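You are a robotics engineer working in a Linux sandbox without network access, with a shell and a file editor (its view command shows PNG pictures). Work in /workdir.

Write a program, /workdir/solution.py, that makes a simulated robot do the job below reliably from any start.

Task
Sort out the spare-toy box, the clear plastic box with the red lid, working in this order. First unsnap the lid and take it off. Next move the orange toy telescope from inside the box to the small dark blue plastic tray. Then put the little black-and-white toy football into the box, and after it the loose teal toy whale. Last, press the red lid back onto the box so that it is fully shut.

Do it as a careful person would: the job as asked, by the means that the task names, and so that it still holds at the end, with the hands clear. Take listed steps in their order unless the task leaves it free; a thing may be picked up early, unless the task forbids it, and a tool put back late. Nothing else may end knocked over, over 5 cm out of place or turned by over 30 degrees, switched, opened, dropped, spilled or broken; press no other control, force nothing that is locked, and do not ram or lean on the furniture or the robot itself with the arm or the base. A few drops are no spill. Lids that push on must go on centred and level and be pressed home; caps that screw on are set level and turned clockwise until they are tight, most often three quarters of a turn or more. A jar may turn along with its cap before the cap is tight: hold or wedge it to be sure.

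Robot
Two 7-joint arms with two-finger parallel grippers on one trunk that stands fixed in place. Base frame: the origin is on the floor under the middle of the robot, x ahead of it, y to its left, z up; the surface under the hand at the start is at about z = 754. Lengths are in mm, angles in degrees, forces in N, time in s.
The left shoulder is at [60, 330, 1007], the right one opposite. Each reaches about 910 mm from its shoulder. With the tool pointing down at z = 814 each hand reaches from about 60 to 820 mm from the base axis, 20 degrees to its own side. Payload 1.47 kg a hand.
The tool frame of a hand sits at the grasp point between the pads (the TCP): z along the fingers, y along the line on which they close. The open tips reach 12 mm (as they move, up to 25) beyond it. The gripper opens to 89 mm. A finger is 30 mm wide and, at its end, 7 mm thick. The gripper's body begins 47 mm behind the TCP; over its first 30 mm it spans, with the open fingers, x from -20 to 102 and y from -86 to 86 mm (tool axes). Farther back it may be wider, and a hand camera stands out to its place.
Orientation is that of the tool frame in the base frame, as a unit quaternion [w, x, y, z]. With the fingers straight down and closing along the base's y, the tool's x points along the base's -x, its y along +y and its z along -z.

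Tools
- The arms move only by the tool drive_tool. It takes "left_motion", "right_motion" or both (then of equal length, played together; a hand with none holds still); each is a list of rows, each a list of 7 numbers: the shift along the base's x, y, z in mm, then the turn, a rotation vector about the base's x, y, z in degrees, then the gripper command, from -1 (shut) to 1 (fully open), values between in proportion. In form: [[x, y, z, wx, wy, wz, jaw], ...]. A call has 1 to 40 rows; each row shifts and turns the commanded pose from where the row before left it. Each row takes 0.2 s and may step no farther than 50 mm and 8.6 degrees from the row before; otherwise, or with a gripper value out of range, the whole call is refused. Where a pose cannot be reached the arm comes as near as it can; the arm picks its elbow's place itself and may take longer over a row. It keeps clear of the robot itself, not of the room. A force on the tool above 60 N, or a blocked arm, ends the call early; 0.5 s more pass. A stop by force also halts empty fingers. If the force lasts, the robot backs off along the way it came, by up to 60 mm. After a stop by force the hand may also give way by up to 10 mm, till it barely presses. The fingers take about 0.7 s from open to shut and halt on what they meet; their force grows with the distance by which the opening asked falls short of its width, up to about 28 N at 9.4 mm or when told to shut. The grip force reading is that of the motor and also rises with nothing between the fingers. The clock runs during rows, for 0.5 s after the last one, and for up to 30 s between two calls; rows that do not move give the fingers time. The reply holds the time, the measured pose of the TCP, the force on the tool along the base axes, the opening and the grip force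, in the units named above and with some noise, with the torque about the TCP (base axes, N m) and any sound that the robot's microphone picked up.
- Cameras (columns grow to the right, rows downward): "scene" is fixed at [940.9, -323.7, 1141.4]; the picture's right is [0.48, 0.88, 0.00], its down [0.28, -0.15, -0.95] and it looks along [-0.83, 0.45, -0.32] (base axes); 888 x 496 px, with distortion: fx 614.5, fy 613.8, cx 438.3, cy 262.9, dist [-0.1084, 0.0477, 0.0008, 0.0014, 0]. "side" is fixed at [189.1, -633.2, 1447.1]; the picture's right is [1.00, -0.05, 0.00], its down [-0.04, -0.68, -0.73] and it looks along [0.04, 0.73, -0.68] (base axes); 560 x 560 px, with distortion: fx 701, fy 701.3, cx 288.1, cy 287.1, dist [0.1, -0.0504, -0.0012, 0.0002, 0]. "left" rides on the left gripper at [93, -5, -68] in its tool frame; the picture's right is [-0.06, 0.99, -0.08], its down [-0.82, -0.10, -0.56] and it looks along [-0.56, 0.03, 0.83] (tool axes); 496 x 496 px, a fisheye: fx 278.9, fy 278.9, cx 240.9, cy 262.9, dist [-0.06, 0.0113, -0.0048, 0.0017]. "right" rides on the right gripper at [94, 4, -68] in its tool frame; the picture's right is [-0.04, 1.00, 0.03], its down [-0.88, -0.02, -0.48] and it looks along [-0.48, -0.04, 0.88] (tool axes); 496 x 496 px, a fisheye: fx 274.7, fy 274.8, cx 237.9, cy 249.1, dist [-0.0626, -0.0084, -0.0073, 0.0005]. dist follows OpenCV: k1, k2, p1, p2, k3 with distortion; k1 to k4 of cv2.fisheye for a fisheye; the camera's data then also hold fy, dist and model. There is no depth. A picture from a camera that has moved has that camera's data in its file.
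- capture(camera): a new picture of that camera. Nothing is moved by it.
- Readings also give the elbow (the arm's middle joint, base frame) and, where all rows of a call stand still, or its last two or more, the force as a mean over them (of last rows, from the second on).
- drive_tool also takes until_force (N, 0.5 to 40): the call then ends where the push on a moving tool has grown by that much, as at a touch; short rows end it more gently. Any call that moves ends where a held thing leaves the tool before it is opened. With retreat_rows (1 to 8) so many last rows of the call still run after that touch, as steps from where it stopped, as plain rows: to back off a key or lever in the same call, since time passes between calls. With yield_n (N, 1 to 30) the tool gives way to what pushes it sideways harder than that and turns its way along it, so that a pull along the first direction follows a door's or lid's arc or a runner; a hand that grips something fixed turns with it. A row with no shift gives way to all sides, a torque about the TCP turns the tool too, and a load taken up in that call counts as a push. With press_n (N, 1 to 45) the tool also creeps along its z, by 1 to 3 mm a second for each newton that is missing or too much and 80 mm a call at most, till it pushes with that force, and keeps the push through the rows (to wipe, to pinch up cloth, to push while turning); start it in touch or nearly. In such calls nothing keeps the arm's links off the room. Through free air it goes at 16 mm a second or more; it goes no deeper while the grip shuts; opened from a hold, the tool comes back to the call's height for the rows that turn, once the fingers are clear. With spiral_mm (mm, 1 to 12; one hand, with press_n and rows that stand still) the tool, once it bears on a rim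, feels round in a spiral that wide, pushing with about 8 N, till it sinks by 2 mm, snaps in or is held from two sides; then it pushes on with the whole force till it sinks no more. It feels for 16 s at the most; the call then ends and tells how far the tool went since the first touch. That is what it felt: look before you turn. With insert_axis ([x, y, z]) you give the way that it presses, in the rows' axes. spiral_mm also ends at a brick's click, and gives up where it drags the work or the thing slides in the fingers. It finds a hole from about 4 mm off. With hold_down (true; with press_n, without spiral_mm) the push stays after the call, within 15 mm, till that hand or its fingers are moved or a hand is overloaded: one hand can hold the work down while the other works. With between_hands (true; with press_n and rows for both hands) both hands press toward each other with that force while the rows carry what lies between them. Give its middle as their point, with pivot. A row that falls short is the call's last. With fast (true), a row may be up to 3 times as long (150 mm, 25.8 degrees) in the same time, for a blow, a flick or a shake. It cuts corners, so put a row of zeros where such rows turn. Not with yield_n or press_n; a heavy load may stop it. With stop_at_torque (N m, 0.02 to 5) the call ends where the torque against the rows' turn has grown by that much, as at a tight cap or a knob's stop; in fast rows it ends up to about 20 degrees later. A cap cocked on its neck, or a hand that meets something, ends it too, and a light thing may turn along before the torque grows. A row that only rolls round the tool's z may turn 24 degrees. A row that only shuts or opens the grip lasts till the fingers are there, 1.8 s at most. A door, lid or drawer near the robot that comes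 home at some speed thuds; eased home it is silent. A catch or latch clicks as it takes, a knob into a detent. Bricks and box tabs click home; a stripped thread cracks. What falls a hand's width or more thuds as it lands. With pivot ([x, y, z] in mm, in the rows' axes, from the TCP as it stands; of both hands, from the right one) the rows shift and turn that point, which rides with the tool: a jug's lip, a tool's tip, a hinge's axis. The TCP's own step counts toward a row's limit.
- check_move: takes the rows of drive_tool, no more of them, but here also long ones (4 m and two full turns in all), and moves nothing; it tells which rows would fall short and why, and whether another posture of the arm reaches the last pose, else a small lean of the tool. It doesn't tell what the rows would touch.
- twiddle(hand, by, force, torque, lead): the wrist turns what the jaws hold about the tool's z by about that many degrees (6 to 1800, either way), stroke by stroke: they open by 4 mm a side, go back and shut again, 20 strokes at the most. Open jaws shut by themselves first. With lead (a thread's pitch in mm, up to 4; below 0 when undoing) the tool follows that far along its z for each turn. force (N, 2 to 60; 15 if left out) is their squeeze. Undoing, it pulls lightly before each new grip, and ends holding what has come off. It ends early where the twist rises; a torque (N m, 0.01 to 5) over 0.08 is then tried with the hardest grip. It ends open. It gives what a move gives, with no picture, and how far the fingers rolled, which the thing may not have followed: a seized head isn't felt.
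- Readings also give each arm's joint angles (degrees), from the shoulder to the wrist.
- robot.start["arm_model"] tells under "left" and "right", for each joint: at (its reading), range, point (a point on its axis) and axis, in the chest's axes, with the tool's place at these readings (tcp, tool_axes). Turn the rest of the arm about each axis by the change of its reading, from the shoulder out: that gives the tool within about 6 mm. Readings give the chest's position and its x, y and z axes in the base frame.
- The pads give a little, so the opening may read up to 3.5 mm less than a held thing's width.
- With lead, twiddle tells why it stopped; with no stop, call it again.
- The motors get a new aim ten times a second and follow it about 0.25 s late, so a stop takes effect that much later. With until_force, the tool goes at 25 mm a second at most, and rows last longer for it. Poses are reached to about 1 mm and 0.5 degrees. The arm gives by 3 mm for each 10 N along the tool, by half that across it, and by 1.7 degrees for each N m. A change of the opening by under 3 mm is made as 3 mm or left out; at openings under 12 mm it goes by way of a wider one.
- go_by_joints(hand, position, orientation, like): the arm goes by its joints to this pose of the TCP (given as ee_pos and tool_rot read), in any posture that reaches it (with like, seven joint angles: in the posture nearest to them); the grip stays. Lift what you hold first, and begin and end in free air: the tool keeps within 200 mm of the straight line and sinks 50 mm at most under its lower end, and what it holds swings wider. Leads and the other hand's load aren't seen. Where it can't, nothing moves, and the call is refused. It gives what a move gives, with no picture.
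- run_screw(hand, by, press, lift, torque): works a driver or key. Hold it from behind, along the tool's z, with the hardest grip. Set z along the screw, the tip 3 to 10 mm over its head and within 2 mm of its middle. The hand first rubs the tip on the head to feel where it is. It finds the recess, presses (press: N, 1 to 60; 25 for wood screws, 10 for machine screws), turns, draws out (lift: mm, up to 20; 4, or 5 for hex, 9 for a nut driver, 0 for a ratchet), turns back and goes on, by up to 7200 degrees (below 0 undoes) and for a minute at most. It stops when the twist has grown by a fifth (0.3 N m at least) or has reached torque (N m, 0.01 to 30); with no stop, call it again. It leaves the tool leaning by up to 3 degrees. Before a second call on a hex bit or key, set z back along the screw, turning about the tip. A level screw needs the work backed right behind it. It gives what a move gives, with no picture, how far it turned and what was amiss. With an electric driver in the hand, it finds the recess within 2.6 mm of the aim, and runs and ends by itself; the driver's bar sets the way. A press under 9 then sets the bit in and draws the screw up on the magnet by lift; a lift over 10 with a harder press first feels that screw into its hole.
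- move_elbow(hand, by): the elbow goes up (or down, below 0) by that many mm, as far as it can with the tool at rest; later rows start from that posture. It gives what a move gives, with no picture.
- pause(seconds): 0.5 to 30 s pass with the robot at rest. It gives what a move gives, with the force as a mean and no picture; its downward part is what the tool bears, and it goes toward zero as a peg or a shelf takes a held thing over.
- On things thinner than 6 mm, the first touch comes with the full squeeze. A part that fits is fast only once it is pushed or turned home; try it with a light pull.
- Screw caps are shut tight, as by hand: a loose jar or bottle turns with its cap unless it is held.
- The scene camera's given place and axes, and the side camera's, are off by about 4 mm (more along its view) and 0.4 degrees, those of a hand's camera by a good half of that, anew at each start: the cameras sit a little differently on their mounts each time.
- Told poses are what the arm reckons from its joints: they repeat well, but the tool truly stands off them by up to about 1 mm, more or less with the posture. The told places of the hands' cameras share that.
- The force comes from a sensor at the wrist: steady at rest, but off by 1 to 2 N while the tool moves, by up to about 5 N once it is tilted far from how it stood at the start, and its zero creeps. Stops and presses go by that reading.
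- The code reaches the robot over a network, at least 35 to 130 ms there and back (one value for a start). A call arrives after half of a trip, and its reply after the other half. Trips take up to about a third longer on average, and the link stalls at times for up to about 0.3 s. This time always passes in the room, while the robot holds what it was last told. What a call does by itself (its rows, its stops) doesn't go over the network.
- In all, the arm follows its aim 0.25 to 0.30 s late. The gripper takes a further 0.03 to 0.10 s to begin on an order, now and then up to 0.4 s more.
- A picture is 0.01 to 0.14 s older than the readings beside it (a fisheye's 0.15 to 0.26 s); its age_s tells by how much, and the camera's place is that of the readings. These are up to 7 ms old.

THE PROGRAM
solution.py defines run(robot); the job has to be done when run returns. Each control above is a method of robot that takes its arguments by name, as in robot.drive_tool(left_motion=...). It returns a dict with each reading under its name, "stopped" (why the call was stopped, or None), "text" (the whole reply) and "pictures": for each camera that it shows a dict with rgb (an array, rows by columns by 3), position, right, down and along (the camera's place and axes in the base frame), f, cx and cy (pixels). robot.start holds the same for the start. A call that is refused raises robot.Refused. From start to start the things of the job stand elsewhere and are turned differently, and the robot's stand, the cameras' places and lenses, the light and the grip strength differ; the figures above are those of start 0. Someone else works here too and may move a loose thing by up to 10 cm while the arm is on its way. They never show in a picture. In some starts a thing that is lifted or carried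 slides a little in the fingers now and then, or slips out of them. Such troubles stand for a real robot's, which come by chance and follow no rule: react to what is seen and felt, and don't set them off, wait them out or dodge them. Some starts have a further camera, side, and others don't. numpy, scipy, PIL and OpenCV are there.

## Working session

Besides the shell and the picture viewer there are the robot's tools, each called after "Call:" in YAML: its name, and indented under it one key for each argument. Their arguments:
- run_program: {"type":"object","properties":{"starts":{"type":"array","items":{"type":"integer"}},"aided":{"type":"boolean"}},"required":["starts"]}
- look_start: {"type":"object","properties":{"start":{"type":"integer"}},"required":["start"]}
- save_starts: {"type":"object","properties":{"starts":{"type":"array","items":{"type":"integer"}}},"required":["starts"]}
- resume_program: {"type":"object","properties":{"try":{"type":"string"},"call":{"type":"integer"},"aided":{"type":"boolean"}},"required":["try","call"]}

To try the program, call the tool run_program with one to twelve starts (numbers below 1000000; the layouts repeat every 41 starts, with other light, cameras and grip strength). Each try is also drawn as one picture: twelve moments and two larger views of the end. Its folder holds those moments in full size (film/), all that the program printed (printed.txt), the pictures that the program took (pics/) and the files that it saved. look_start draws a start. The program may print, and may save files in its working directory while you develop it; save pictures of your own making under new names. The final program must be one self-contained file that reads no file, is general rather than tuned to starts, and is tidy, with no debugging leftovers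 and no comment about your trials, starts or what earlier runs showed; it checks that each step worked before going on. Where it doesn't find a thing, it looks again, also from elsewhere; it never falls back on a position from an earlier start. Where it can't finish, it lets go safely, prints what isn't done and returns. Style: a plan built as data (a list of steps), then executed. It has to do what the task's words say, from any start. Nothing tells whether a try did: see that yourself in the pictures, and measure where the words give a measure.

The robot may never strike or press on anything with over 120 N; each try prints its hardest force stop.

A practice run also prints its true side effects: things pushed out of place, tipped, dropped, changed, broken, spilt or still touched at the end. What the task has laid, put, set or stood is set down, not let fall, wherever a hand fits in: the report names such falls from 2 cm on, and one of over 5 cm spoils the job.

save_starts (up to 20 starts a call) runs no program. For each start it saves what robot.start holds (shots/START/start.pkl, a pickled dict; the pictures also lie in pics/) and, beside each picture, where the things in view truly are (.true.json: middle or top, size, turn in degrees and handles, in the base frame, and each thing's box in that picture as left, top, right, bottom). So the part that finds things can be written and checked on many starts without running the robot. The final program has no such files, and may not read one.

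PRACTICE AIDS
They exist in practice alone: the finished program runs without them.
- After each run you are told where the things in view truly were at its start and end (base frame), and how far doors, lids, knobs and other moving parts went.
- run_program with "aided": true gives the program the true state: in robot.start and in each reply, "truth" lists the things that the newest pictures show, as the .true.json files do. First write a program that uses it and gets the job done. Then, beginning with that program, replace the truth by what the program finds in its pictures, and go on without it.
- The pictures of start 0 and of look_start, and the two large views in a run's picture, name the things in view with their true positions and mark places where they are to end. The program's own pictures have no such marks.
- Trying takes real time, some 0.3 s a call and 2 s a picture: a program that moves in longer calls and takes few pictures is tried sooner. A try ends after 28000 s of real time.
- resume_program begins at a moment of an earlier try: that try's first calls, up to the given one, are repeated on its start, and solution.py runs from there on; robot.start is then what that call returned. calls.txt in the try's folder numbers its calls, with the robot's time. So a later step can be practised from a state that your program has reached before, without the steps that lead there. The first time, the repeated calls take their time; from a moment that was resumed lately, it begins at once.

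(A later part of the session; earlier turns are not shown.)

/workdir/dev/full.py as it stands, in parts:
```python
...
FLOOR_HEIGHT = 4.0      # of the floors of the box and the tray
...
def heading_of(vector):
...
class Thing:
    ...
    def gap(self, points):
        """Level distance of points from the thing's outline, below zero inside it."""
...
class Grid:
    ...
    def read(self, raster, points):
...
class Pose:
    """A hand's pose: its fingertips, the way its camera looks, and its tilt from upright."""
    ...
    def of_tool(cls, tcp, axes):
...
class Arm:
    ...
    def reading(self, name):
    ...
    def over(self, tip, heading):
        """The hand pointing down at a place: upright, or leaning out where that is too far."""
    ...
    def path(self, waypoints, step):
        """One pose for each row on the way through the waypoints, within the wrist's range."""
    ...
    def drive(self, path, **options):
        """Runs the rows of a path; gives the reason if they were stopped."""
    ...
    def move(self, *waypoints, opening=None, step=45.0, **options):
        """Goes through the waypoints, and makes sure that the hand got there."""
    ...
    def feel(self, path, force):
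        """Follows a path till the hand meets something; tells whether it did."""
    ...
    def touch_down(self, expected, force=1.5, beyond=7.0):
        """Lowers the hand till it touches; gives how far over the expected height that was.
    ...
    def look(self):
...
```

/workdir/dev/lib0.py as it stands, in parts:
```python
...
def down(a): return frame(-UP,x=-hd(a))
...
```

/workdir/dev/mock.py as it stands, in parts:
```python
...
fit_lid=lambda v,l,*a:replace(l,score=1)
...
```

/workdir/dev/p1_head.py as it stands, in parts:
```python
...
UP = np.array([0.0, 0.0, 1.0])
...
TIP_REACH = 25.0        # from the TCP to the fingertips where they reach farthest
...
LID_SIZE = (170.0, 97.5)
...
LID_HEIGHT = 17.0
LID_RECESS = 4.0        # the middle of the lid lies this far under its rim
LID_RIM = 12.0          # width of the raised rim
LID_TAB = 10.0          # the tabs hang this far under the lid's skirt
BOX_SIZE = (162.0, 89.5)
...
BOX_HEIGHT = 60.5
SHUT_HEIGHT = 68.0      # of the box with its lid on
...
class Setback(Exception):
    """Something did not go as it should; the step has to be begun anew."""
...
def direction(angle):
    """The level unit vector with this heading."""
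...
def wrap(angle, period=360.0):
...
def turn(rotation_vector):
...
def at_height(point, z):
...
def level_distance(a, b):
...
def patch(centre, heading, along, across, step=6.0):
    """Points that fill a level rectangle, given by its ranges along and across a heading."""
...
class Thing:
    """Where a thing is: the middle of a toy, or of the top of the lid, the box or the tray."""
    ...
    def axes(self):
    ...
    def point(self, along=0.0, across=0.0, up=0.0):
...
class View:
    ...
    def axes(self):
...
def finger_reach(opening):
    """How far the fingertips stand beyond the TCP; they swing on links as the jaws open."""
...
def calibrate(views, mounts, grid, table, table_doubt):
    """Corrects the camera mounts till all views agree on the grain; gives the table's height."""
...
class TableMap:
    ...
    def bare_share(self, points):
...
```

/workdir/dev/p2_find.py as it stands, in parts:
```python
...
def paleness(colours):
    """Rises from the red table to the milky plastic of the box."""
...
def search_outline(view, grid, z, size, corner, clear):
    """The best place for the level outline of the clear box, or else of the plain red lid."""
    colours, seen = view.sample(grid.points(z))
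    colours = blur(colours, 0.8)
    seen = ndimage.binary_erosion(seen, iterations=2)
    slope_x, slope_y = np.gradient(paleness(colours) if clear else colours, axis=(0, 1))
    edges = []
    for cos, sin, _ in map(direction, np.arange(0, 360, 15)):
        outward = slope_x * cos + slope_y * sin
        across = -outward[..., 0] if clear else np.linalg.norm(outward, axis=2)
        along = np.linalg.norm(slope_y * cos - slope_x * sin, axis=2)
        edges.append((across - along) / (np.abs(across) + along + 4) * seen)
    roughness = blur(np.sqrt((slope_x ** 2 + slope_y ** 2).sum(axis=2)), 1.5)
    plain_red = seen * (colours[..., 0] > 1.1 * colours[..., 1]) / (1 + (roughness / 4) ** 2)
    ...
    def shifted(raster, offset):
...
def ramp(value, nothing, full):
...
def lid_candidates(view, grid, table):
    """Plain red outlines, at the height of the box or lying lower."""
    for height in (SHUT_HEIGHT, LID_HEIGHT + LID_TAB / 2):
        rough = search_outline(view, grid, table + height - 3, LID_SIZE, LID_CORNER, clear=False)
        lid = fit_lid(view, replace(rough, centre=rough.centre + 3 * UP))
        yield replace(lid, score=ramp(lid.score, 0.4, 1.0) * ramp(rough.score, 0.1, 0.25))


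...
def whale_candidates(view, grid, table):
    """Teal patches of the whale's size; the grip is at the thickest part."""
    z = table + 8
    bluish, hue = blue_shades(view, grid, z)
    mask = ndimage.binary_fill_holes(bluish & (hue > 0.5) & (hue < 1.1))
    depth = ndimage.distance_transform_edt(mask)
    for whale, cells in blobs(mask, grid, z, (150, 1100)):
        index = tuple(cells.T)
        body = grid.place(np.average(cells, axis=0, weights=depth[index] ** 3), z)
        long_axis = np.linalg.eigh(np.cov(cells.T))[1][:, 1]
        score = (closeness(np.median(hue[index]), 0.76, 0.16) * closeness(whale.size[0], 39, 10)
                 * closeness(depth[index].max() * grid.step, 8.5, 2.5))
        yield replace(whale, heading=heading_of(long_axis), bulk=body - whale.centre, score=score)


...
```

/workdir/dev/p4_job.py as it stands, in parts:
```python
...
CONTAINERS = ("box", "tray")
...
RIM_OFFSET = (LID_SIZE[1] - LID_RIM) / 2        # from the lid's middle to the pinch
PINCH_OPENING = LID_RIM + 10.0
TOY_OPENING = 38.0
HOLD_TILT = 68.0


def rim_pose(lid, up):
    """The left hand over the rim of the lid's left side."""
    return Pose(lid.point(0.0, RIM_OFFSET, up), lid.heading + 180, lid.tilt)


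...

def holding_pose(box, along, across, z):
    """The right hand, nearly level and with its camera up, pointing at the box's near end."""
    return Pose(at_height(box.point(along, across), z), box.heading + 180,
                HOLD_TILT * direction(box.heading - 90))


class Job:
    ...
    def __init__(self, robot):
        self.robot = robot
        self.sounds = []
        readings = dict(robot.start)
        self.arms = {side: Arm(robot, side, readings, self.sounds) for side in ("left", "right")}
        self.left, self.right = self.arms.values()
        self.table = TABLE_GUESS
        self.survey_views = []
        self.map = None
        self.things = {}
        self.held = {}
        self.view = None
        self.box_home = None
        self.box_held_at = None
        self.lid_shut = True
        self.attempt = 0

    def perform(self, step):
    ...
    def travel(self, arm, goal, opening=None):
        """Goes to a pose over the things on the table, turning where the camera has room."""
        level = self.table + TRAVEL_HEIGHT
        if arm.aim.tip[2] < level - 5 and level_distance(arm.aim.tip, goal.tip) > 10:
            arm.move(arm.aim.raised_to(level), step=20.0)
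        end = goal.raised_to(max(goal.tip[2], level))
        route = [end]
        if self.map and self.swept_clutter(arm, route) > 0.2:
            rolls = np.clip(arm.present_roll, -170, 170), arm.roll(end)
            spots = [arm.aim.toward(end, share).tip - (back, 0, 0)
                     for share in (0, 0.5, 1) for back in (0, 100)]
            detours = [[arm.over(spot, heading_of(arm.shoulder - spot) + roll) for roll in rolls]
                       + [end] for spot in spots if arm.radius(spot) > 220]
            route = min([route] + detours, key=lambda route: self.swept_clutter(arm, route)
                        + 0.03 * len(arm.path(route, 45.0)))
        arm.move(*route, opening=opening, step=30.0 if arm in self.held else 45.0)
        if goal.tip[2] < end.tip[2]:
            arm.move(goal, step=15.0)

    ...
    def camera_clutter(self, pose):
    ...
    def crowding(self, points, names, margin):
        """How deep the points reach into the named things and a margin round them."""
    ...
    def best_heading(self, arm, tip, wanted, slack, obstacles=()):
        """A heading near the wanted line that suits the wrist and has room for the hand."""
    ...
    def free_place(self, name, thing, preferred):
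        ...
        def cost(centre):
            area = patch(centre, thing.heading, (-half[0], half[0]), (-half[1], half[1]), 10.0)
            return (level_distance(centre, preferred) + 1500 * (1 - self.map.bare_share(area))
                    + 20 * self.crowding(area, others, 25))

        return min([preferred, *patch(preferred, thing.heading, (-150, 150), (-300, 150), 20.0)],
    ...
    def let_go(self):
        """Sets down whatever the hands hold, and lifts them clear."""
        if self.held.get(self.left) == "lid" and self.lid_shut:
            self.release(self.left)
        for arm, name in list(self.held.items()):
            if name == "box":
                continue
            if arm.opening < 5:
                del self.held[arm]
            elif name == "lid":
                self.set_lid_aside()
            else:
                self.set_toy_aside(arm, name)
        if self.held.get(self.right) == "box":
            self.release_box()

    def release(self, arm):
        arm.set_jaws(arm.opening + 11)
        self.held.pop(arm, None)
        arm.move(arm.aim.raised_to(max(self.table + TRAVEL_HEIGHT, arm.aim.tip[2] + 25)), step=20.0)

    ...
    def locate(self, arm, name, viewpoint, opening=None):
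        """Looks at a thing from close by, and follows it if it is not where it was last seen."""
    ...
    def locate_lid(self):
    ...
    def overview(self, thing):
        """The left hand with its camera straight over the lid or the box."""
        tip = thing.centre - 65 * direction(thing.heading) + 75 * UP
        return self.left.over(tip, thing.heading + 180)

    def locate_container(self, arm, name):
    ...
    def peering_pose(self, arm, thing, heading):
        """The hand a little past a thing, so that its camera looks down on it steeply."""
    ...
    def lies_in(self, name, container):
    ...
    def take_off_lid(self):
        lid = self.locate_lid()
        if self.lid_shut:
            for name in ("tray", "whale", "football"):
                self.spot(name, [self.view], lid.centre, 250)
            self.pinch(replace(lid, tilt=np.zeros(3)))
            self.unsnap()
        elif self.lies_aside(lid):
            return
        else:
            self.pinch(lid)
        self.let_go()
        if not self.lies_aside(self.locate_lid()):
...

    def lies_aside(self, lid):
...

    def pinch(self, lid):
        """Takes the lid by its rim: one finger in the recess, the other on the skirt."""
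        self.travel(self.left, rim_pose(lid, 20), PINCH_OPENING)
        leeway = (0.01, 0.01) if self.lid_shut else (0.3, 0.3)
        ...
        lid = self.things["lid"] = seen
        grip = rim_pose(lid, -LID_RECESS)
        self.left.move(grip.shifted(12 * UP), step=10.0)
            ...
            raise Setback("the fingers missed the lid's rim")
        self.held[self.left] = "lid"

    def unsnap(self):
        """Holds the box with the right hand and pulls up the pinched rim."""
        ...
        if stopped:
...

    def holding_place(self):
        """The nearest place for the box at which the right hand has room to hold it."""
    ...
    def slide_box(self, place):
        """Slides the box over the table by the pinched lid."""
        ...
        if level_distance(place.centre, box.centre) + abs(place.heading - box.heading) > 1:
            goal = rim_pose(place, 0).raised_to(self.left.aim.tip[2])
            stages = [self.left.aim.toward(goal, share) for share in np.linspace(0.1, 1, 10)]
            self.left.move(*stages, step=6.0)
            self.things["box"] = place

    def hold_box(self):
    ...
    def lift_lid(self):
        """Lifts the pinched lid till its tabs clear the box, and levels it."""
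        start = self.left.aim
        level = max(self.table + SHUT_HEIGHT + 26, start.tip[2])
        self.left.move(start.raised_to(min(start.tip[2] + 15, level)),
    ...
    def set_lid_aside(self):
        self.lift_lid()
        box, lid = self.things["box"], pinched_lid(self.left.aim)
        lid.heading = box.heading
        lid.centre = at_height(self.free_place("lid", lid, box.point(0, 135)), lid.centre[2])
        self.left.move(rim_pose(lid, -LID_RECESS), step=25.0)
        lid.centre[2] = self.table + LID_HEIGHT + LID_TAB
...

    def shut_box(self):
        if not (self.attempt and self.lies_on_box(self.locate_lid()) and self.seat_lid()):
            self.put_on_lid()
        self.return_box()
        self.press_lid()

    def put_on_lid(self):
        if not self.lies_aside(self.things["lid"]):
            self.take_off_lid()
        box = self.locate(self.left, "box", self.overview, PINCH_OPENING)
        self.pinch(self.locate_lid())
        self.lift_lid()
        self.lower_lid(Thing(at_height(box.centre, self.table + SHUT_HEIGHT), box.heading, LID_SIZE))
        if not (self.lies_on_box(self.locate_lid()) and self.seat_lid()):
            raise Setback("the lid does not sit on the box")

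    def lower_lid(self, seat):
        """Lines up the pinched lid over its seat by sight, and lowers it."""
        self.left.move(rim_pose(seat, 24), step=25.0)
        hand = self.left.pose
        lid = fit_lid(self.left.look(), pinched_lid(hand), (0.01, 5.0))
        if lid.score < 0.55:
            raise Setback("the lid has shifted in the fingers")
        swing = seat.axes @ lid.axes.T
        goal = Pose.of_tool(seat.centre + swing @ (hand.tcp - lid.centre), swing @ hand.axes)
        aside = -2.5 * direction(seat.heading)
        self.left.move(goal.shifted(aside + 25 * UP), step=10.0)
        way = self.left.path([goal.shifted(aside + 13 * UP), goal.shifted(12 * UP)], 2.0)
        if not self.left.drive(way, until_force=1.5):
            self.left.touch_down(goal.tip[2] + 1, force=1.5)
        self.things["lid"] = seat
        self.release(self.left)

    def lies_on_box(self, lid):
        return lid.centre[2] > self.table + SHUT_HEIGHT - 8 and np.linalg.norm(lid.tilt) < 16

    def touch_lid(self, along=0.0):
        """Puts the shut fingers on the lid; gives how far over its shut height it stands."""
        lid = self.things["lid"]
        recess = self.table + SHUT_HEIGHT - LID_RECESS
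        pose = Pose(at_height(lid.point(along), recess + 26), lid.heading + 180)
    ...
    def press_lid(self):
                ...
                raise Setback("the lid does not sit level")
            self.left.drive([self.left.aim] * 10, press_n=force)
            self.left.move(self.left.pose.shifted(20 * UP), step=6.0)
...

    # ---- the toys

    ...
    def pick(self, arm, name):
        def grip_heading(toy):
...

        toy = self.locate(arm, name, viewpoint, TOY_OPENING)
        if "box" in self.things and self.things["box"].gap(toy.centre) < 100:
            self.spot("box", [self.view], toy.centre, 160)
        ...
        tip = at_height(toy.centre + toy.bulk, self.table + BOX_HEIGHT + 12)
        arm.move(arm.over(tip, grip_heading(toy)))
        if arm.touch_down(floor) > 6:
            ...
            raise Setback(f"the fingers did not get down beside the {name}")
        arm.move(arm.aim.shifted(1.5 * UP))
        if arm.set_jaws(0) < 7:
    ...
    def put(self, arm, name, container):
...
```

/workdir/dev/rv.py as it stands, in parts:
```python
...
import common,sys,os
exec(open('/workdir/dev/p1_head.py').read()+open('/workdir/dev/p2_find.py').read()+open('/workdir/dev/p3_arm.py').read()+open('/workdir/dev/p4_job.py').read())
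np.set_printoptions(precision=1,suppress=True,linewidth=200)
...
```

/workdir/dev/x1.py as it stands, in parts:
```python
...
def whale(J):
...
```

View /tmp/a.png

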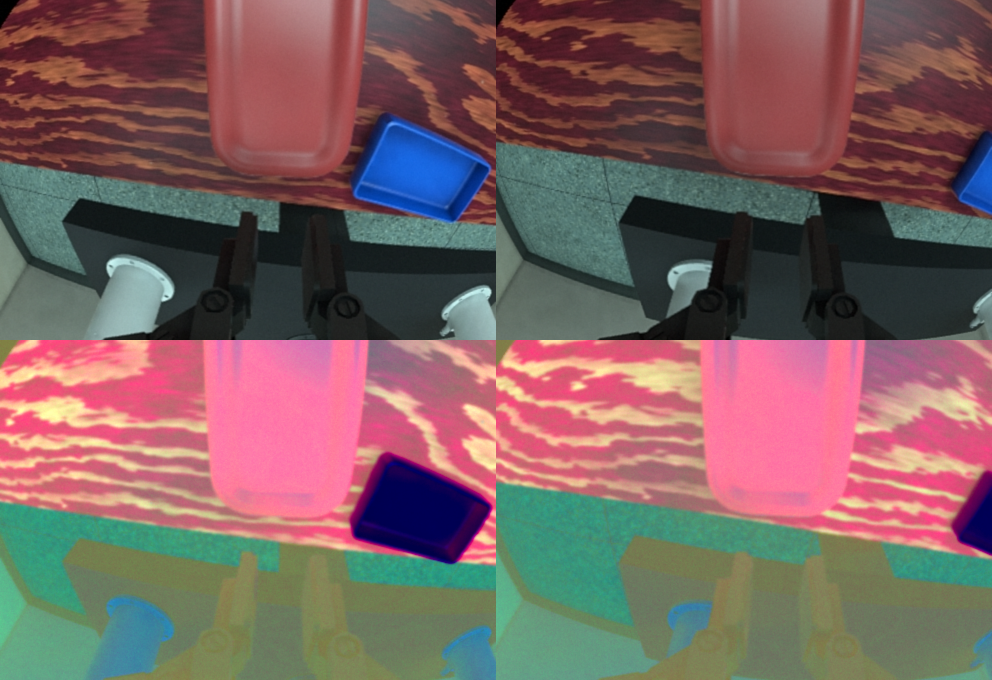

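```bash
cd /workdir/dev && python3 - <<'E'
import re
s=open('p2_find.py').read()
s=s.replace("np.gradient(paleness(colours) if clear else colours, axis=(0, 1))","np.gradient((paleness if clear else tint)(colours), axis=(0, 1))")
open('p2_find.py','w').write(s)
E
python3 t_lid.py '012*' | awk -F'|' '{print $1 "|" ($1 ~ / z22/ ? $3 : $2) "|| " substr(($1 ~ / z22/ ? $2 : $3),1,6), substr(($1 ~ / z22/ ? $2 : $3), index(($1 ~ / z22/ ? $2 : $3),"->")+3,5)}' | sed 's/locate<locate_//; s/  */ /g'
```

```text
012/12#0 survey z64 t0 | r0.48 e[0. 2.] -2 -> s0.94 e[ 1.4 -3.8 -1.6] 0.0 t3 || r0.47 s0.82
012/12#1 survey z64 t0 | r0.49 e[ -4. -12.] -2 -> s0.92 e[-1.4 -3.5 0.3] -1.2 t5 || r0.44 s0.84
012/12#2 survey z64 t0 | r0.45 e[4. 0.] -2 -> s1.00 e[ 1.3 0.6 -1.3] -0.3 t1 || r0.47 s0.82
012/12#3 survey z64 t0 | r0.15 e[ 110. -162.] -86 -> s0.73 e[ 106.7 -155.8 43.4] 89.8 t21 || r0.16 s0.58
012/12#4 survey z64 t0 | r0.47 e[2. 2.] -2 -> s1.00 e[ 0.5 1.9 -0.9] -0.3 t0 || r0.44 s0.67
012/12#5 z67 t0 | r0.50 e[0. 0.] -2 -> s1.00 e[-0. 0.5 1.8] -0.0 t1 || r0.41 s0.82
012/12#7 z22 t3 | r0.54 e[-2. 0.] -1 -> s1.00 e[1. 0.1 1.2] 0.2 t3|| r0.18 s0.68
012/12#25 z22 t3 | r0.53 e[-2. 0.] -1 -> s1.00 e[0.6 0.8 1.4] 0.7 t3|| r0.18 s0.72
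012/12#28 z74 t4 | r0.53 e[2. 0.] 0 -> s1.00 e[-0.9 0. 0.2] 0.4 t5 || r0.36 s0.65
012/12#29 z74 t4 | r0.53 e[2. 0.] 0 -> s1.00 e[-0.9 0.1 -0.1] 0.3 t5 || r0.37 s0.66
012/12#30 z74 t4 | r0.52 e[0. 0.] 0 -> s1.00 e[-0.8 -0.2 0.4] 0.4 t5 || r0.37 s0.73
012/12#32 z22 t3 | r0.54 e[-2. 0.] -1 -> s1.00 e[-0.1 0.6 1.1] 0.3 t3|| r0.19 s0.64
012/12#34 z22 t3 | r0.54 e[-2. 0.] -1 -> s1.00 e[0.3 0.5 0.6] 0.3 t3|| r0.19 s0.57
012/12#36 z22 t3 | r0.55 e[-2. 0.] -1 -> s1.00 e[-0.3 0.2 1. ] 0.1 t3|| r0.19 s0.74
012/12#38 z22 t3 | r0.55 e[-2. 0.] -1 -> s1.00 e[-0.1 -0.2 1.2] 0.0 t3|| r0.18 s0.53
012/12#41 z70 t0 | r0.52 e[0. 0.] -1 -> s1.00 e[-1.1 0.1 -0. ] 0.4 t1 || r0.38 s0.80
012/12#42 z68 t0 | r0.49 e[-2. 2.] -1 -> s1.00 e[-1. 0.9 0.4] 0.3 t1 || r0.40 s0.76
012/12#43 z68 t0 | r0.50 e[0. 0.] -1 -> s1.00 e[-0.8 0.1 0.5] 0.3 t1 || r0.41 s0.78
012/12#44 z68 t0 | r0.49 e[0. 0.] -1 -> s1.00 e[-0.9 0.4 0.5] 0.3 t0 || r0.41 s0.79
012/20#0 survey z61 t0 | r0.46 e[-2. 4.] 1 -> s1.00 e[-0.2 1.1 0.9] 0.3 t2 || r0.44 s0.82
012/20#1 survey z61 t0 | r0.45 e[ -6. -10.] 1 -> s0.89 e[-8.3 -8.1 8.8] 0.0 t4 || r0.36 s0.77
012/20#2 survey z61 t0 | r0.53 e[-2. 0.] 1 -> s1.00 e[-1.7 -0.1 1.8] 0.4 t2 || r0.46 s0.83
012/20#3 survey z61 t0 | r0.22 e[ 18. -138.] 79 -> s0.71 e[ 14.3 -133.9 29.9] 79.7 t24 || r0.19 s0.68
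012/20#4 survey z61 t0 | r0.50 e[0. 0.] 1 -> s1.00 e[-0.1 -1.7 1.1] 0.1 t1 || r0.42 s0.75
012/20#5 z69 t0 | r0.48 e[0. 0.] 1 -> s0.98 e[0.5 0.2 0.7] 0.5 t0 || r0.34 s0.69
012/20#7 z69 t0 | r0.40 e[2. 0.] -1 -> s1.00 e[ 0.5 -0.2 0.1] -0.2 t1 || r0.28 s0.79
012/20#8 z69 t0 | r0.42 e[0. 0.] -1 -> s0.99 e[ 0.3 -0.3 0.4] -0.1 t0 || r0.33 s0.79
012/20#9 z69 t0 | r0.35 e[0. 0.] 1 -> s1.00 e[0.7 0.1 0.7] 0.5 t0 || r0.28 s0.90
012/20#11 z69 t0 | r0.31 e[2. 0.] 0 -> s0.98 e[-0.3 -1.1 0.5] -0.3 t0 || r0.25 s0.61
012/20#12 z69 t0 | r0.42 e[0. 0.] 0 -> s1.00 e[-0.5 -0.7 -0.3] -0.3 t0 || r0.34 s0.78
012/20#14 z69 t0 | r0.33 e[0. 0.] 0 -> s0.97 e[-0.2 -0.8 0.5] -0.0 t1 || r0.28 s0.79
012/20#15 z69 t0 | r0.42 e[0. 0.] 0 -> s0.99 e[-0.4 -0.1 -0.1] 0.0 t1 || r0.34 s0.77
012/20#17 z69 t0 | r0.31 e[-2. 0.] 1 -> s0.98 e[-0.4 -0.4 0.4] 0.5 t0 || r0.25 s0.81
012/6#0 survey z73 t0 | r0.52 e[ 2. -2.] 1 -> s0.93 e[ 1.6 -1.4 -2.9] -0.0 t2 || r0.41 s0.85
012/6#1 survey z73 t0 | r0.42 e[ 2. -4.] 1 -> s0.94 e[ 3.9 3.4 -9.4] -0.7 t6 || r0.37 s0.81
012/6#2 survey z73 t0 | r0.48 e[2. 0.] 1 -> s0.98 e[ 0.9 0.3 -3.3] 0.3 t0 || r0.44 s0.79
012/6#3 survey z73 t0 | r0.23 e[ -58. -116.] 76 -> s0.68 e[ -57.3 -114.5 -7.9] 77.5 t5 || r0.24 s0.61
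012/6#4 survey z73 t0 | r0.48 e[0. 2.] 1 -> s0.89 e[-0.1 0.9 -4.2] 0.3 t2 || r0.42 s0.84
012/6#5 z70 t0 | r0.44 e[-2. 0.] 1 -> s1.00 e[-0.9 0.1 -0.5] 0.4 t1 || r0.34 s0.71
012/6#7 z22 t3 | r0.55 e[-2. 0.] 0 -> s1.00 e[ 0. -0.4 1. ] 0.2 t3|| r0.18 s0.62
012/6#19 z22 t3 | r0.54 e[-4. 0.] 0 -> s1.00 e[-0.1 -0.3 0.5] 0.2 t3|| r0.16 s0.69
012/6#22 z74 t4 | r0.48 e[0. 0.] -1 -> s1.00 e[-1.6 0.4 0.4] 0.2 t5 || r0.28 s0.75
012/6#23 z68 t0 | r0.38 e[0. 0.] -1 -> s0.95 e[ 0.3 -0.4 0.6] -0.2 t0 || r0.37 s0.79
012/6#24 z68 t0 | r0.44 e[0. 0.] -1 -> s0.99 e[-0.7 -0. 1. ] -0.2 t0 || r0.36 s0.79
012/6#25 z68 t0 | r0.43 e[-2. 0.] -1 -> s0.96 e[-1.4 -0.1 0.7] -0.2 t0 || r0.35 s0.77
012/6#26 z68 t0 | r0.44 e[0. 0.] -1 -> s0.97 e[-1. -0.3 1.2] -0.2 t0 || r0.33 s0.79
012/6#27 z68 t0 | r0.45 e[0. 0.] -1 -> s1.00 e[-1.2 -0.3 1. ] -0.2 t1 || r0.36 s0.77
```

```bash
cd /workdir/dev && cp p4_job.py p4_old.py && python3 - <<'E'
s=open('p2_find.py').read()
s=s.replace("ramp(lid.score, 0.4, 1.0) * ramp(rough.score, 0.1, 0.25)","ramp(lid.score, 0.55, 1.0) * ramp(rough.score, 0.12, 0.4)")
open('p2_find.py','w').write(s)
s=open('p1_head.py').read()
s=s.replace("# the tabs hang this far under the lid's skirt","# the tab hangs this far under the lid's skirt")
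open('p1_head.py','w').write(s)
s=open('p4_job.py').read()
def rep(a,b):
    global s
    assert s.count(a)==1,(a,s.count(a)); s=s.replace(a,b)
def between(a,b,new):
    global s
    i=s.index(a); j=s.index(b,i); s=s[:i]+new+s[j:]
rep("TOY_OPENING = 38.0\n","UNSNAP_SPOT = -40.0                             # along the lid: over the hand that holds the box\nTOY_MARGIN = 10.0                               # between a toy and each open finger\n")
between("def rim_pose","def holding_pose",'''def rim_pose(lid, up, along=0.0):
    """The left hand over the rim of the lid's left side."""
    return Pose(lid.point(along, RIM_OFFSET, up), lid.heading + 180, lid.tilt)


def pinched_lid(pose, along=0.0):
    """Where the lid is when a hand at this pose pinches its rim."""
    rim = Thing(pose.tip, wrap(pose.heading - 180), LID_SIZE, tilt=pose.tilt)
    return replace(rim, centre=rim.point(-along, -RIM_OFFSET, LID_RECESS))


''')
rep("        self.lid_shut = True\n        self.attempt = 0","        self.lid_shut = True\n        self.pinch_spot = 0.0\n        self.attempt = 0")
rep("            arm.move(goal, step=15.0)","            arm.move(goal, step=5.0, until_force=4)")
rep('''            return (level_distance(centre, preferred) + 1500 * (1 - self.map.bare_share(area))
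                    + 20 * self.crowding(area, others, 25))''','''            return (level_distance(centre, preferred) + 1500 * (1 - self.map.bare_share(area))
                    + 20 * self.crowding(area, others, 25)
                    + 100 * self.camera_clutter(rim_pose(replace(thing, centre=centre), 0)))''')
rep('''            if arm.opening < 5:
                del self.held[arm]
''','''            if arm.opening < 5:
                self.note_loss(arm)
''')
rep('''    def release(self, arm):''','''    def note_loss(self, arm):
        """What has slipped out of a hand is to be sought under that hand."""
        name = self.held.pop(arm)
        if name == "lid":
            self.things[name] = pinched_lid(arm.pose, self.pinch_spot)
        else:
            self.things[name].centre = arm.pose.tip

    def release(self, arm):''')
rep("tip = thing.centre - 65 * direction(thing.heading) + 75 * UP","tip = thing.centre - 50 * direction(thing.heading) + 80 * UP")
rep("            self.pinch(replace(lid, tilt=np.zeros(3)))\n            self.unsnap()","            self.pinch(replace(lid, tilt=np.zeros(3)), UNSNAP_SPOT)\n            self.steady_box()\n            self.unsnap()")
rep("def pinch(self, lid):","def pinch(self, lid, along=0.0):")
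rep("rim_pose(lid, 20), PINCH_OPENING","rim_pose(lid, 20, along), PINCH_OPENING")
rep("        grip = rim_pose(lid, -LID_RECESS)","        grip = rim_pose(lid, -LID_RECESS, along)")
rep('''        self.held[self.left] = "lid"
''','''        self.held[self.left], self.pinch_spot = "lid", along
''')
between("    def unsnap(self):","    def holding_place",'''    def steady_box(self):
        """Brings the box, pinched by its lid, to where the right hand can hold it, and holds it."""
        lid = pinched_lid(self.left.pose, self.pinch_spot)
        self.table = lid.centre[2] - SHUT_HEIGHT
        self.calibrate(0.5)
        box = Thing(at_height(lid.centre, self.table + BOX_HEIGHT), lid.heading, BOX_SIZE)
        self.things["box"] = box
        self.box_home = self.box_home or box
        self.box_held_at = self.holding_place()
        self.slide_box(self.box_held_at)
        self.hold_box()

    def unsnap(self):
        """Pulls up the pinched rim till the lid pops off and no longer tugs at the hand."""
        start = self.left.aim
        for lift in (12, 18, 24):
            self.left.move(start.shifted(lift * UP), step=1.3, until_force=40)
            if self.last_sound() == "pop" or self.left.reading("contact_force")[2] > -1.5:
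                self.lid_shut = False
                return
        self.left.move(start, step=3.0)
        raise Setback("the lid did not come off")

    def last_sound(self):
        return next((sound for sound in reversed(self.sounds) if sound in ("pop", "snap")), None)

''')
rep("goal = rim_pose(place, 0).raised_to","goal = rim_pose(place, 0, self.pinch_spot).raised_to")
rep('''            self.things["box"] = place
''','''            self.things.update(box=place, lid=pinched_lid(self.left.aim, self.pinch_spot))
''')
rep("till its tabs clear the box","till its tab clears the box")
rep('''box, lid = self.things["box"], pinched_lid(self.left.aim)''','''box, lid = self.things["box"], pinched_lid(self.left.aim, self.pinch_spot)''')
rep("self.left.move(rim_pose(lid, -LID_RECESS), step=25.0)","self.left.move(rim_pose(lid, -LID_RECESS, self.pinch_spot), step=25.0)")
between("    def shut_box(self):","    # ---- the toys",'''    def shut_box(self):
        if not (self.attempt and self.lid_is_seated()):
            self.put_on_lid()
        self.return_box()
        self.press_lid()

    def put_on_lid(self):
        if not self.lies_aside(self.things["lid"]):
            self.take_off_lid()
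        box = self.locate(self.left, "box", self.overview, PINCH_OPENING)
        seat = Thing(at_height(box.centre, self.table + SHUT_HEIGHT + 1), box.heading, LID_SIZE)
        self.pinch(self.locate_lid())
        self.lift_lid()
        self.left.move(rim_pose(seat, 23), step=25.0)
        self.hook_lid(seat)
        self.things["lid"] = pinched_lid(self.left.aim)
        self.release(self.left)
        if not self.lid_is_seated():
            raise Setback("the lid does not sit on the box")

    def hook_lid(self, seat):
        """Hooks the lid's pinched side over the box, which lines the two up, and swings it down."""
        hand = self.left.pose
        lid = pinched_lid(hand)
        seen = fit_lid(self.left.look(), lid, (0.01, 5.0))
        if seen.score < 0.55:
            raise Setback("the lid has shifted in the fingers")
        lid = replace(lid, centre=lid.point((seen.centre - lid.centre) @ lid.axes[:, 0]),
                      tilt=seen.tilt)
        hinge = seat.point(0, BOX_SIZE[1] / 2, -LID_HEIGHT)

        def stage(lean, *offset):
            swing = turn(-lean * seat.axes[:, 0])
            centre = hinge + swing @ (seat.centre - hinge) + seat.axes @ offset
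            carry = swing @ seat.axes @ lid.axes.T
            return Pose.of_tool(centre + carry @ (hand.tcp - lid.centre), carry @ hand.axes)

        self.left.move(stage(8, -3, 6, 24), step=10.0)
        self.left.move(stage(8, -3, 6, 10), stage(8, 0, 6, 8.5), stage(8, 0, 6, 5),
                       stage(8, 0, -3, 5), step=1.8, until_force=4)
        closing = [stage(lean, 0, lean / 8 - 4, 3 + lean / 4) for lean in range(7, -1, -1)]
        sinking = [stage(0, 0, -4, up) for up in range(2, -7, -1)]
        if not self.left.feel(closing + sinking, 3.0):
            raise Setback("the lid missed the box")
        if self.left.pose.tip[2] > stage(0, 0, 0, 4.5).tip[2]:
            raise Setback("the lid caught on the rim of the box")

    def lid_is_seated(self):
        lid = self.locate_lid()
        return (abs(lid.centre[2] - self.table - SHUT_HEIGHT) < 10
                and np.linalg.norm(lid.tilt) < 4 and abs(self.touch_lid()) < 3)

    def touch_lid(self, along=0.0):
        """Puts the shut fingers on the lid; gives how far over its shut height it stands."""
        lid = self.things["lid"]
        recess = self.table + SHUT_HEIGHT - LID_RECESS
        pose = Pose(at_height(lid.point(along), recess + 22), lid.heading + 180)
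        if level_distance(self.left.aim.tip, pose.tip) > 5:
            self.travel(self.left, pose, 0)
            self.left.touch_down(recess + 1)
        return self.left.pose.tip[2] - recess

    def return_box(self):
        """Slides the box back, if it had to be moved far to be held and its place is free."""
        home, lid = self.box_home, self.things["lid"]
        far = level_distance(lid.centre, home.centre) > 28 or abs(lid.heading - home.heading) > 18
        still_there = level_distance(lid.centre, self.box_held_at.centre) < 30
        free = not self.crowding(patch(home.centre, home.heading, (-75, 75), (-38, 38)), ["tray"], 0)
        if far and still_there and free:
            self.things["box"] = replace(lid, size=BOX_SIZE)
            self.pinch(replace(lid, tilt=np.zeros(3)))
            self.slide_box(home)
            self.release(self.left)
            self.locate_lid()

    def press_lid(self):
        """Presses the lid till it is heard to snap home."""
        for along, force in ((0, 40), (-30, 45), (30, 45), (0, 45)):
            if abs(self.touch_lid(along)) > 3:
                raise Setback("the lid does not sit level")
            start = self.left.aim
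            self.left.drive([start] * 10, press_n=force)
            self.left.drive(self.left.path([self.left.aim.shifted(45 * UP)], 8.0))
            if self.last_sound() == "snap":
                self.lid_shut = True
                return
        raise Setback("the lid did not snap home")

''')
rep("        toy = self.locate(arm, name, viewpoint, TOY_OPENING)\n","        toy = self.locate(arm, name, viewpoint, 4 * TOY_MARGIN)\n")
rep("        arm.move(arm.over(tip, grip_heading(toy)))","        arm.move(arm.over(tip, grip_heading(toy)), opening=toy.size[1] + 2 * TOY_MARGIN)")
rep("arm.move(arm.aim.shifted(1.5 * UP))","arm.move(arm.aim.shifted((TIP_REACH - finger_reach(arm.opening)) * UP))")
rep("            start = self.left.aim\n            self.left.drive([start] * 10","            self.left.drive([self.left.aim] * 10")
open('p4_job.py','w').write(s)
E
sed -n '/def move_toy/,/def put(/p' p4_job.py; ./lg 012 12 | grep 'spot whale'; cat mock.py | head -70
```

```text
    def move_toy(self, name, container):
        if name == "telescope" and not self.attempt:
            box = self.things["box"]
            self.things[name] = replace(box, heading=box.heading + 90)
        for sought in (name, container):
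            if sought not in self.things:
                self.search(self.right, sought)
        ends = self.things[name].centre, self.things[container].centre
        reaches = [max(map(arm.radius, ends)) for arm in (self.left, self.right)]
        arm = self.right if reaches[1] < max(reaches[0], UPRIGHT_REACH) else self.left
        self.pick(arm, name)
        self.put(arm, name, container)
        self.locate_container(arm, container)
        self.spot(name, [self.view], self.things[container].centre, 130)
        if not self.lies_in(name, container):
            raise Setback(f"the {name} is not in the {container}")

    def pick(self, arm, name):
        def grip_heading(toy):
            slack = 300.0 if name == "football" else 12.0
            obstacles = [other for other in self.things if other != name]
            return self.best_heading(arm, toy.centre + toy.bulk, toy.heading, slack, obstacles)

        def viewpoint(toy):
            return self.peering_pose(arm, toy, grip_heading(toy))

        toy = self.locate(arm, name, viewpoint, 4 * TOY_MARGIN)
        if "box" in self.things and self.things["box"].gap(toy.centre) < 100:
            self.spot("box", [self.view], toy.centre, 160)
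        floor = self.table + FLOOR_HEIGHT * any(self.lies_in(name, c) for c in CONTAINERS)
        tip = at_height(toy.centre + toy.bulk, self.table + BOX_HEIGHT + 12)
        arm.move(arm.over(tip, grip_heading(toy)), opening=toy.size[1] + 2 * TOY_MARGIN)
        if arm.touch_down(floor) > 6:
            arm.move(arm.aim.raised_to(self.table + TRAVEL_HEIGHT), step=20.0)
            raise Setback(f"the fingers did not get down beside the {name}")
        arm.move(arm.aim.shifted((TIP_REACH - finger_reach(arm.opening)) * UP))
        if arm.set_jaws(0) < 7:
            self.release(arm)
            raise Setback(f"the fingers missed the {name}")
        self.held[arm] = name
        arm.move(arm.aim.raised_to(self.table + TRAVEL_HEIGHT), step=15.0)

    def put(self, arm, name, container):
 spot whale [423.8 -66.1 759.2] h107.6 tilt[0 0] s0.91 ERR [1.8 -2.1] 84.6
 spot whale [428.1 -63.2 759.2] h100.7 tilt[0 0] s0.48 ERR [6.1 0.8] 77.7
 spot whale [421.8 -66.9 758.5] h108.1 tilt[0 0] s0.98 ERR [-0.2 -2.9] 85.1
 spot whale NONE
 spot whale NONE
 spot whale [417.9 164.5 758.5] h83.9 tilt[0 0] s0.73 ERR [-1.1 5.5] 87.9
 spot whale [414.1 161.6 758.5] h78.1 tilt[0 0] s0.97 ERR [-4.9 2.6] 82.1
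 spot whale [414.2 161.6 758.5] h77.7 tilt[0 0] s0.98 ERR [-4.8 2.6] 81.7
 spot whale [414.9 162.2 758.5] h78.1 tilt[0 0] s0.98 ERR [-4.1 3.2] 82.1
 spot whale [451.9 34.9 758.5] h-139.1 tilt[0 0] s0.98 ERR [2.9 0.9] 81.9
 spot whale [443.5 151.2 758.5] h68.3 tilt[0 0] s0.97 ERR [2.5 1.2] 81.3
from common import *
import common,sys
exec(open('full.py').read())
np.set_printoptions(precision=0,suppress=True,linewidth=200)
time.sleep=lambda s:0
class Fake:
    class Refused(Exception): pass
    def __init__(s,d): s.start=d; s.r=dict(d); s.t=0; s.n=0; s.pics=0; s.maxroll=0
    def drive_tool(s,**k):
        h='left' if 'left_motion' in k else 'right'; rows=np.array(k[h+'_motion']); assert 1<=len(rows)<=40
        assert np.linalg.norm(rows[:,:3],axis=1).max()<=50 and np.linalg.norm(rows[:,3:6],axis=1).max()<=8.6,rows
        p=np.array(s.r[h+'_ee_pos']); R=Rotation.from_quat(np.roll(s.r[h+'_tool_rot'],-1)).as_matrix(); st=None; arm=J.arms[h]; q=s.r[h+'_joint angles'][-1]*arm.sign
        for r in rows:
            p=p+r[:3]; R=turn(r[3:6])@R; s.t+=.2; q+=wrap(arm.roll(Pose.of_tool(p,R))-q)
            if s.n>3: s.maxroll=max(s.maxroll,abs(q))
            if k.get('until_force') and s.exp is not None and Pose.of_tool(p,R).tip[2]<=s.exp: st='force changed'; break
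        s.t+=.7; s.n+=1; w=(r[6]+1)*44.5
        f=sys._getframe(3).f_code.co_name
        if w==0: w={'pinch':12,'hold_box':78,'pick':18}.get(f,s.r[h+'_gripper_width'] if arm in J.held else 0)
        s.r.update({h+'_ee_pos':p,h+'_tool_rot':np.roll(Rotation.from_matrix(R).as_quat(),1),h+'_gripper_width':w,h+'_joint angles':[q*arm.sign],'stopped':st,'text':'heard: snap' if k.get('press_n',0)>30 else ''})
        return s.r
    exp=None
    def capture(s,camera): s.pics+=1; s.t+=.5; return s.r
_td=Arm.touch_down
def td(s,e,**k):
    s.robot.exp=e
    try: return _td(s,e,**k)
    finally: s.robot.exp=None
Arm.touch_down=td
fit_lid=lambda v,l,*a:replace(l,score=1)
_TM=TableMap
TableMap=lambda V,g,z:_TM(V[:2],g,z)
_cal=calibrate
calibrate=lambda V,M,g,t,dd:_cal(V[:2],M,g,z0,.3)
def spot(s,name,*a):
    if name in s.things and name!='telescope': return s.things[name]
    if name=='telescope': s.things[name].size=(66,21); return s.things[name]
    t=T[{'lid':'lid'}.get(name,'toy '+name)]; c=np.array(t.get('centre',t.get('top')))
    if name=='lid': c[2]=z0+68
    s.things[name]=Thing(c,wrap(t['yaw']+90*(name=='whale'),180),tuple(np.array(sorted(t['size'][:2])[::-1])+14*(name=='tray'))); return s.things[name]
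Job.spot=spot
for s in [int(a) for a in sys.argv[1:]] or S:
    d,T=load(s); z0=T['spare toy box']['foot_top_z'][0]; F=Fake(d); J=Job(F); t0=time.time()
    for st in PLAN+[FINISH]:
        assert J.perform(st)
        if st is PLAN[1]: b=J.things['box']; park=((J.things['lid'].centre-b.centre)@b.axes)[:2]
    print(s,'slide',(J.box_held_at.centre-J.box_home.centre)[:2],round(J.box_held_at.heading-J.box_home.heading),'park',park,'t',round(F.t),F.n,F.pics,'roll',round(F.maxroll),'cpu',round(time.time()-t0,1))
```

```bash
cd /workdir/dev && python3 - <<'E'
s=open('p2_find.py').read()
s=s.replace("        yield replace(whale, heading=heading_of(long_axis), bulk=body - whale.centre, score=score)","        yield Thing(whale.centre, heading_of(long_axis), (39.0, 25.0), score,\n                    bulk=body - whale.centre)")
open('p2_find.py','w').write(s)
s=open('p4_job.py').read()
def rep(a,b):
    global s
    assert s.count(a)==1,(a,s.count(a)); s=s.replace(a,b)
def between(a,b,new):
    global s
    i=s.index(a); j=s.index(b,i); s=s[:i]+new+s[j:]
between("    def touch_lid","    def return_box",'''    def touch_lid(self, along=0.0):
        """Puts the shut fingers on the lid; gives how far over its shut height it stands."""
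        lid = self.things["lid"]
        spot = at_height(lid.point(along), self.table + SHUT_HEIGHT - LID_RECESS)
        if np.linalg.norm(self.left.aim.tip - spot) > 5:
            self.travel(self.left, Pose(spot + 22 * UP, lid.heading + 180), 0)
            self.left.touch_down(spot[2] + 1)
        return self.left.pose.tip[2] - spot[2]

''')
between("        self.pick(arm, name)\n        self.put","        if arm.touch_down(floor) > 6",'''        self.locate_toy(arm, name)
        if not self.lies_in(name, container):
            self.pick(arm, name)
            self.put(arm, name, container)
        self.locate_container(arm, container)
        self.spot(name, [self.view], self.things[container].centre, 130)
        if not self.lies_in(name, container):
            raise Setback(f"the {name} is not in the {container}")

    def grip_heading(self, arm, name):
        toy = self.things[name]
        slack = 300.0 if name == "football" else 12.0
        obstacles = [other for other in self.things if other != name]
        return self.best_heading(arm, toy.centre + toy.bulk, toy.heading, slack, obstacles)

    def locate_toy(self, arm, name):
        def viewpoint(toy):
            return self.peering_pose(arm, toy, self.grip_heading(arm, name))

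        toy = self.locate(arm, name, viewpoint, 4 * TOY_MARGIN)
        if "box" in self.things and self.things["box"].gap(toy.centre) < 100:
            self.spot("box", [self.view], toy.centre, 160)

    def pick(self, arm, name):
        toy = self.things[name]
        floor = self.table + FLOOR_HEIGHT * any(self.lies_in(name, c) for c in CONTAINERS)
        tip = at_height(toy.centre + toy.bulk, self.table + BOX_HEIGHT + 12)
        arm.move(arm.over(tip, self.grip_heading(arm, name)), opening=toy.size[1] + 2 * TOY_MARGIN)
''')
open('p4_job.py','w').write(s)
E
./mk && python3 mock.py 0 1 9 10 21
```

```text
1312 full.py
press the lid back onto the box: the lid missed the box
press the lid back onto the box: the lid missed the box
press the lid back onto the box: the lid missed the box
press the lid back onto the box: the lid missed the box
press the lid back onto the box: the lid missed the box
press the lid back onto the box: the lid missed the boxTraceback (most recent call last):
  File "/workdir/dev/mock.py", line 45, in <module>
    assert J.perform(st)
           ~~~~~~~~~^^^^
AssertionError
```

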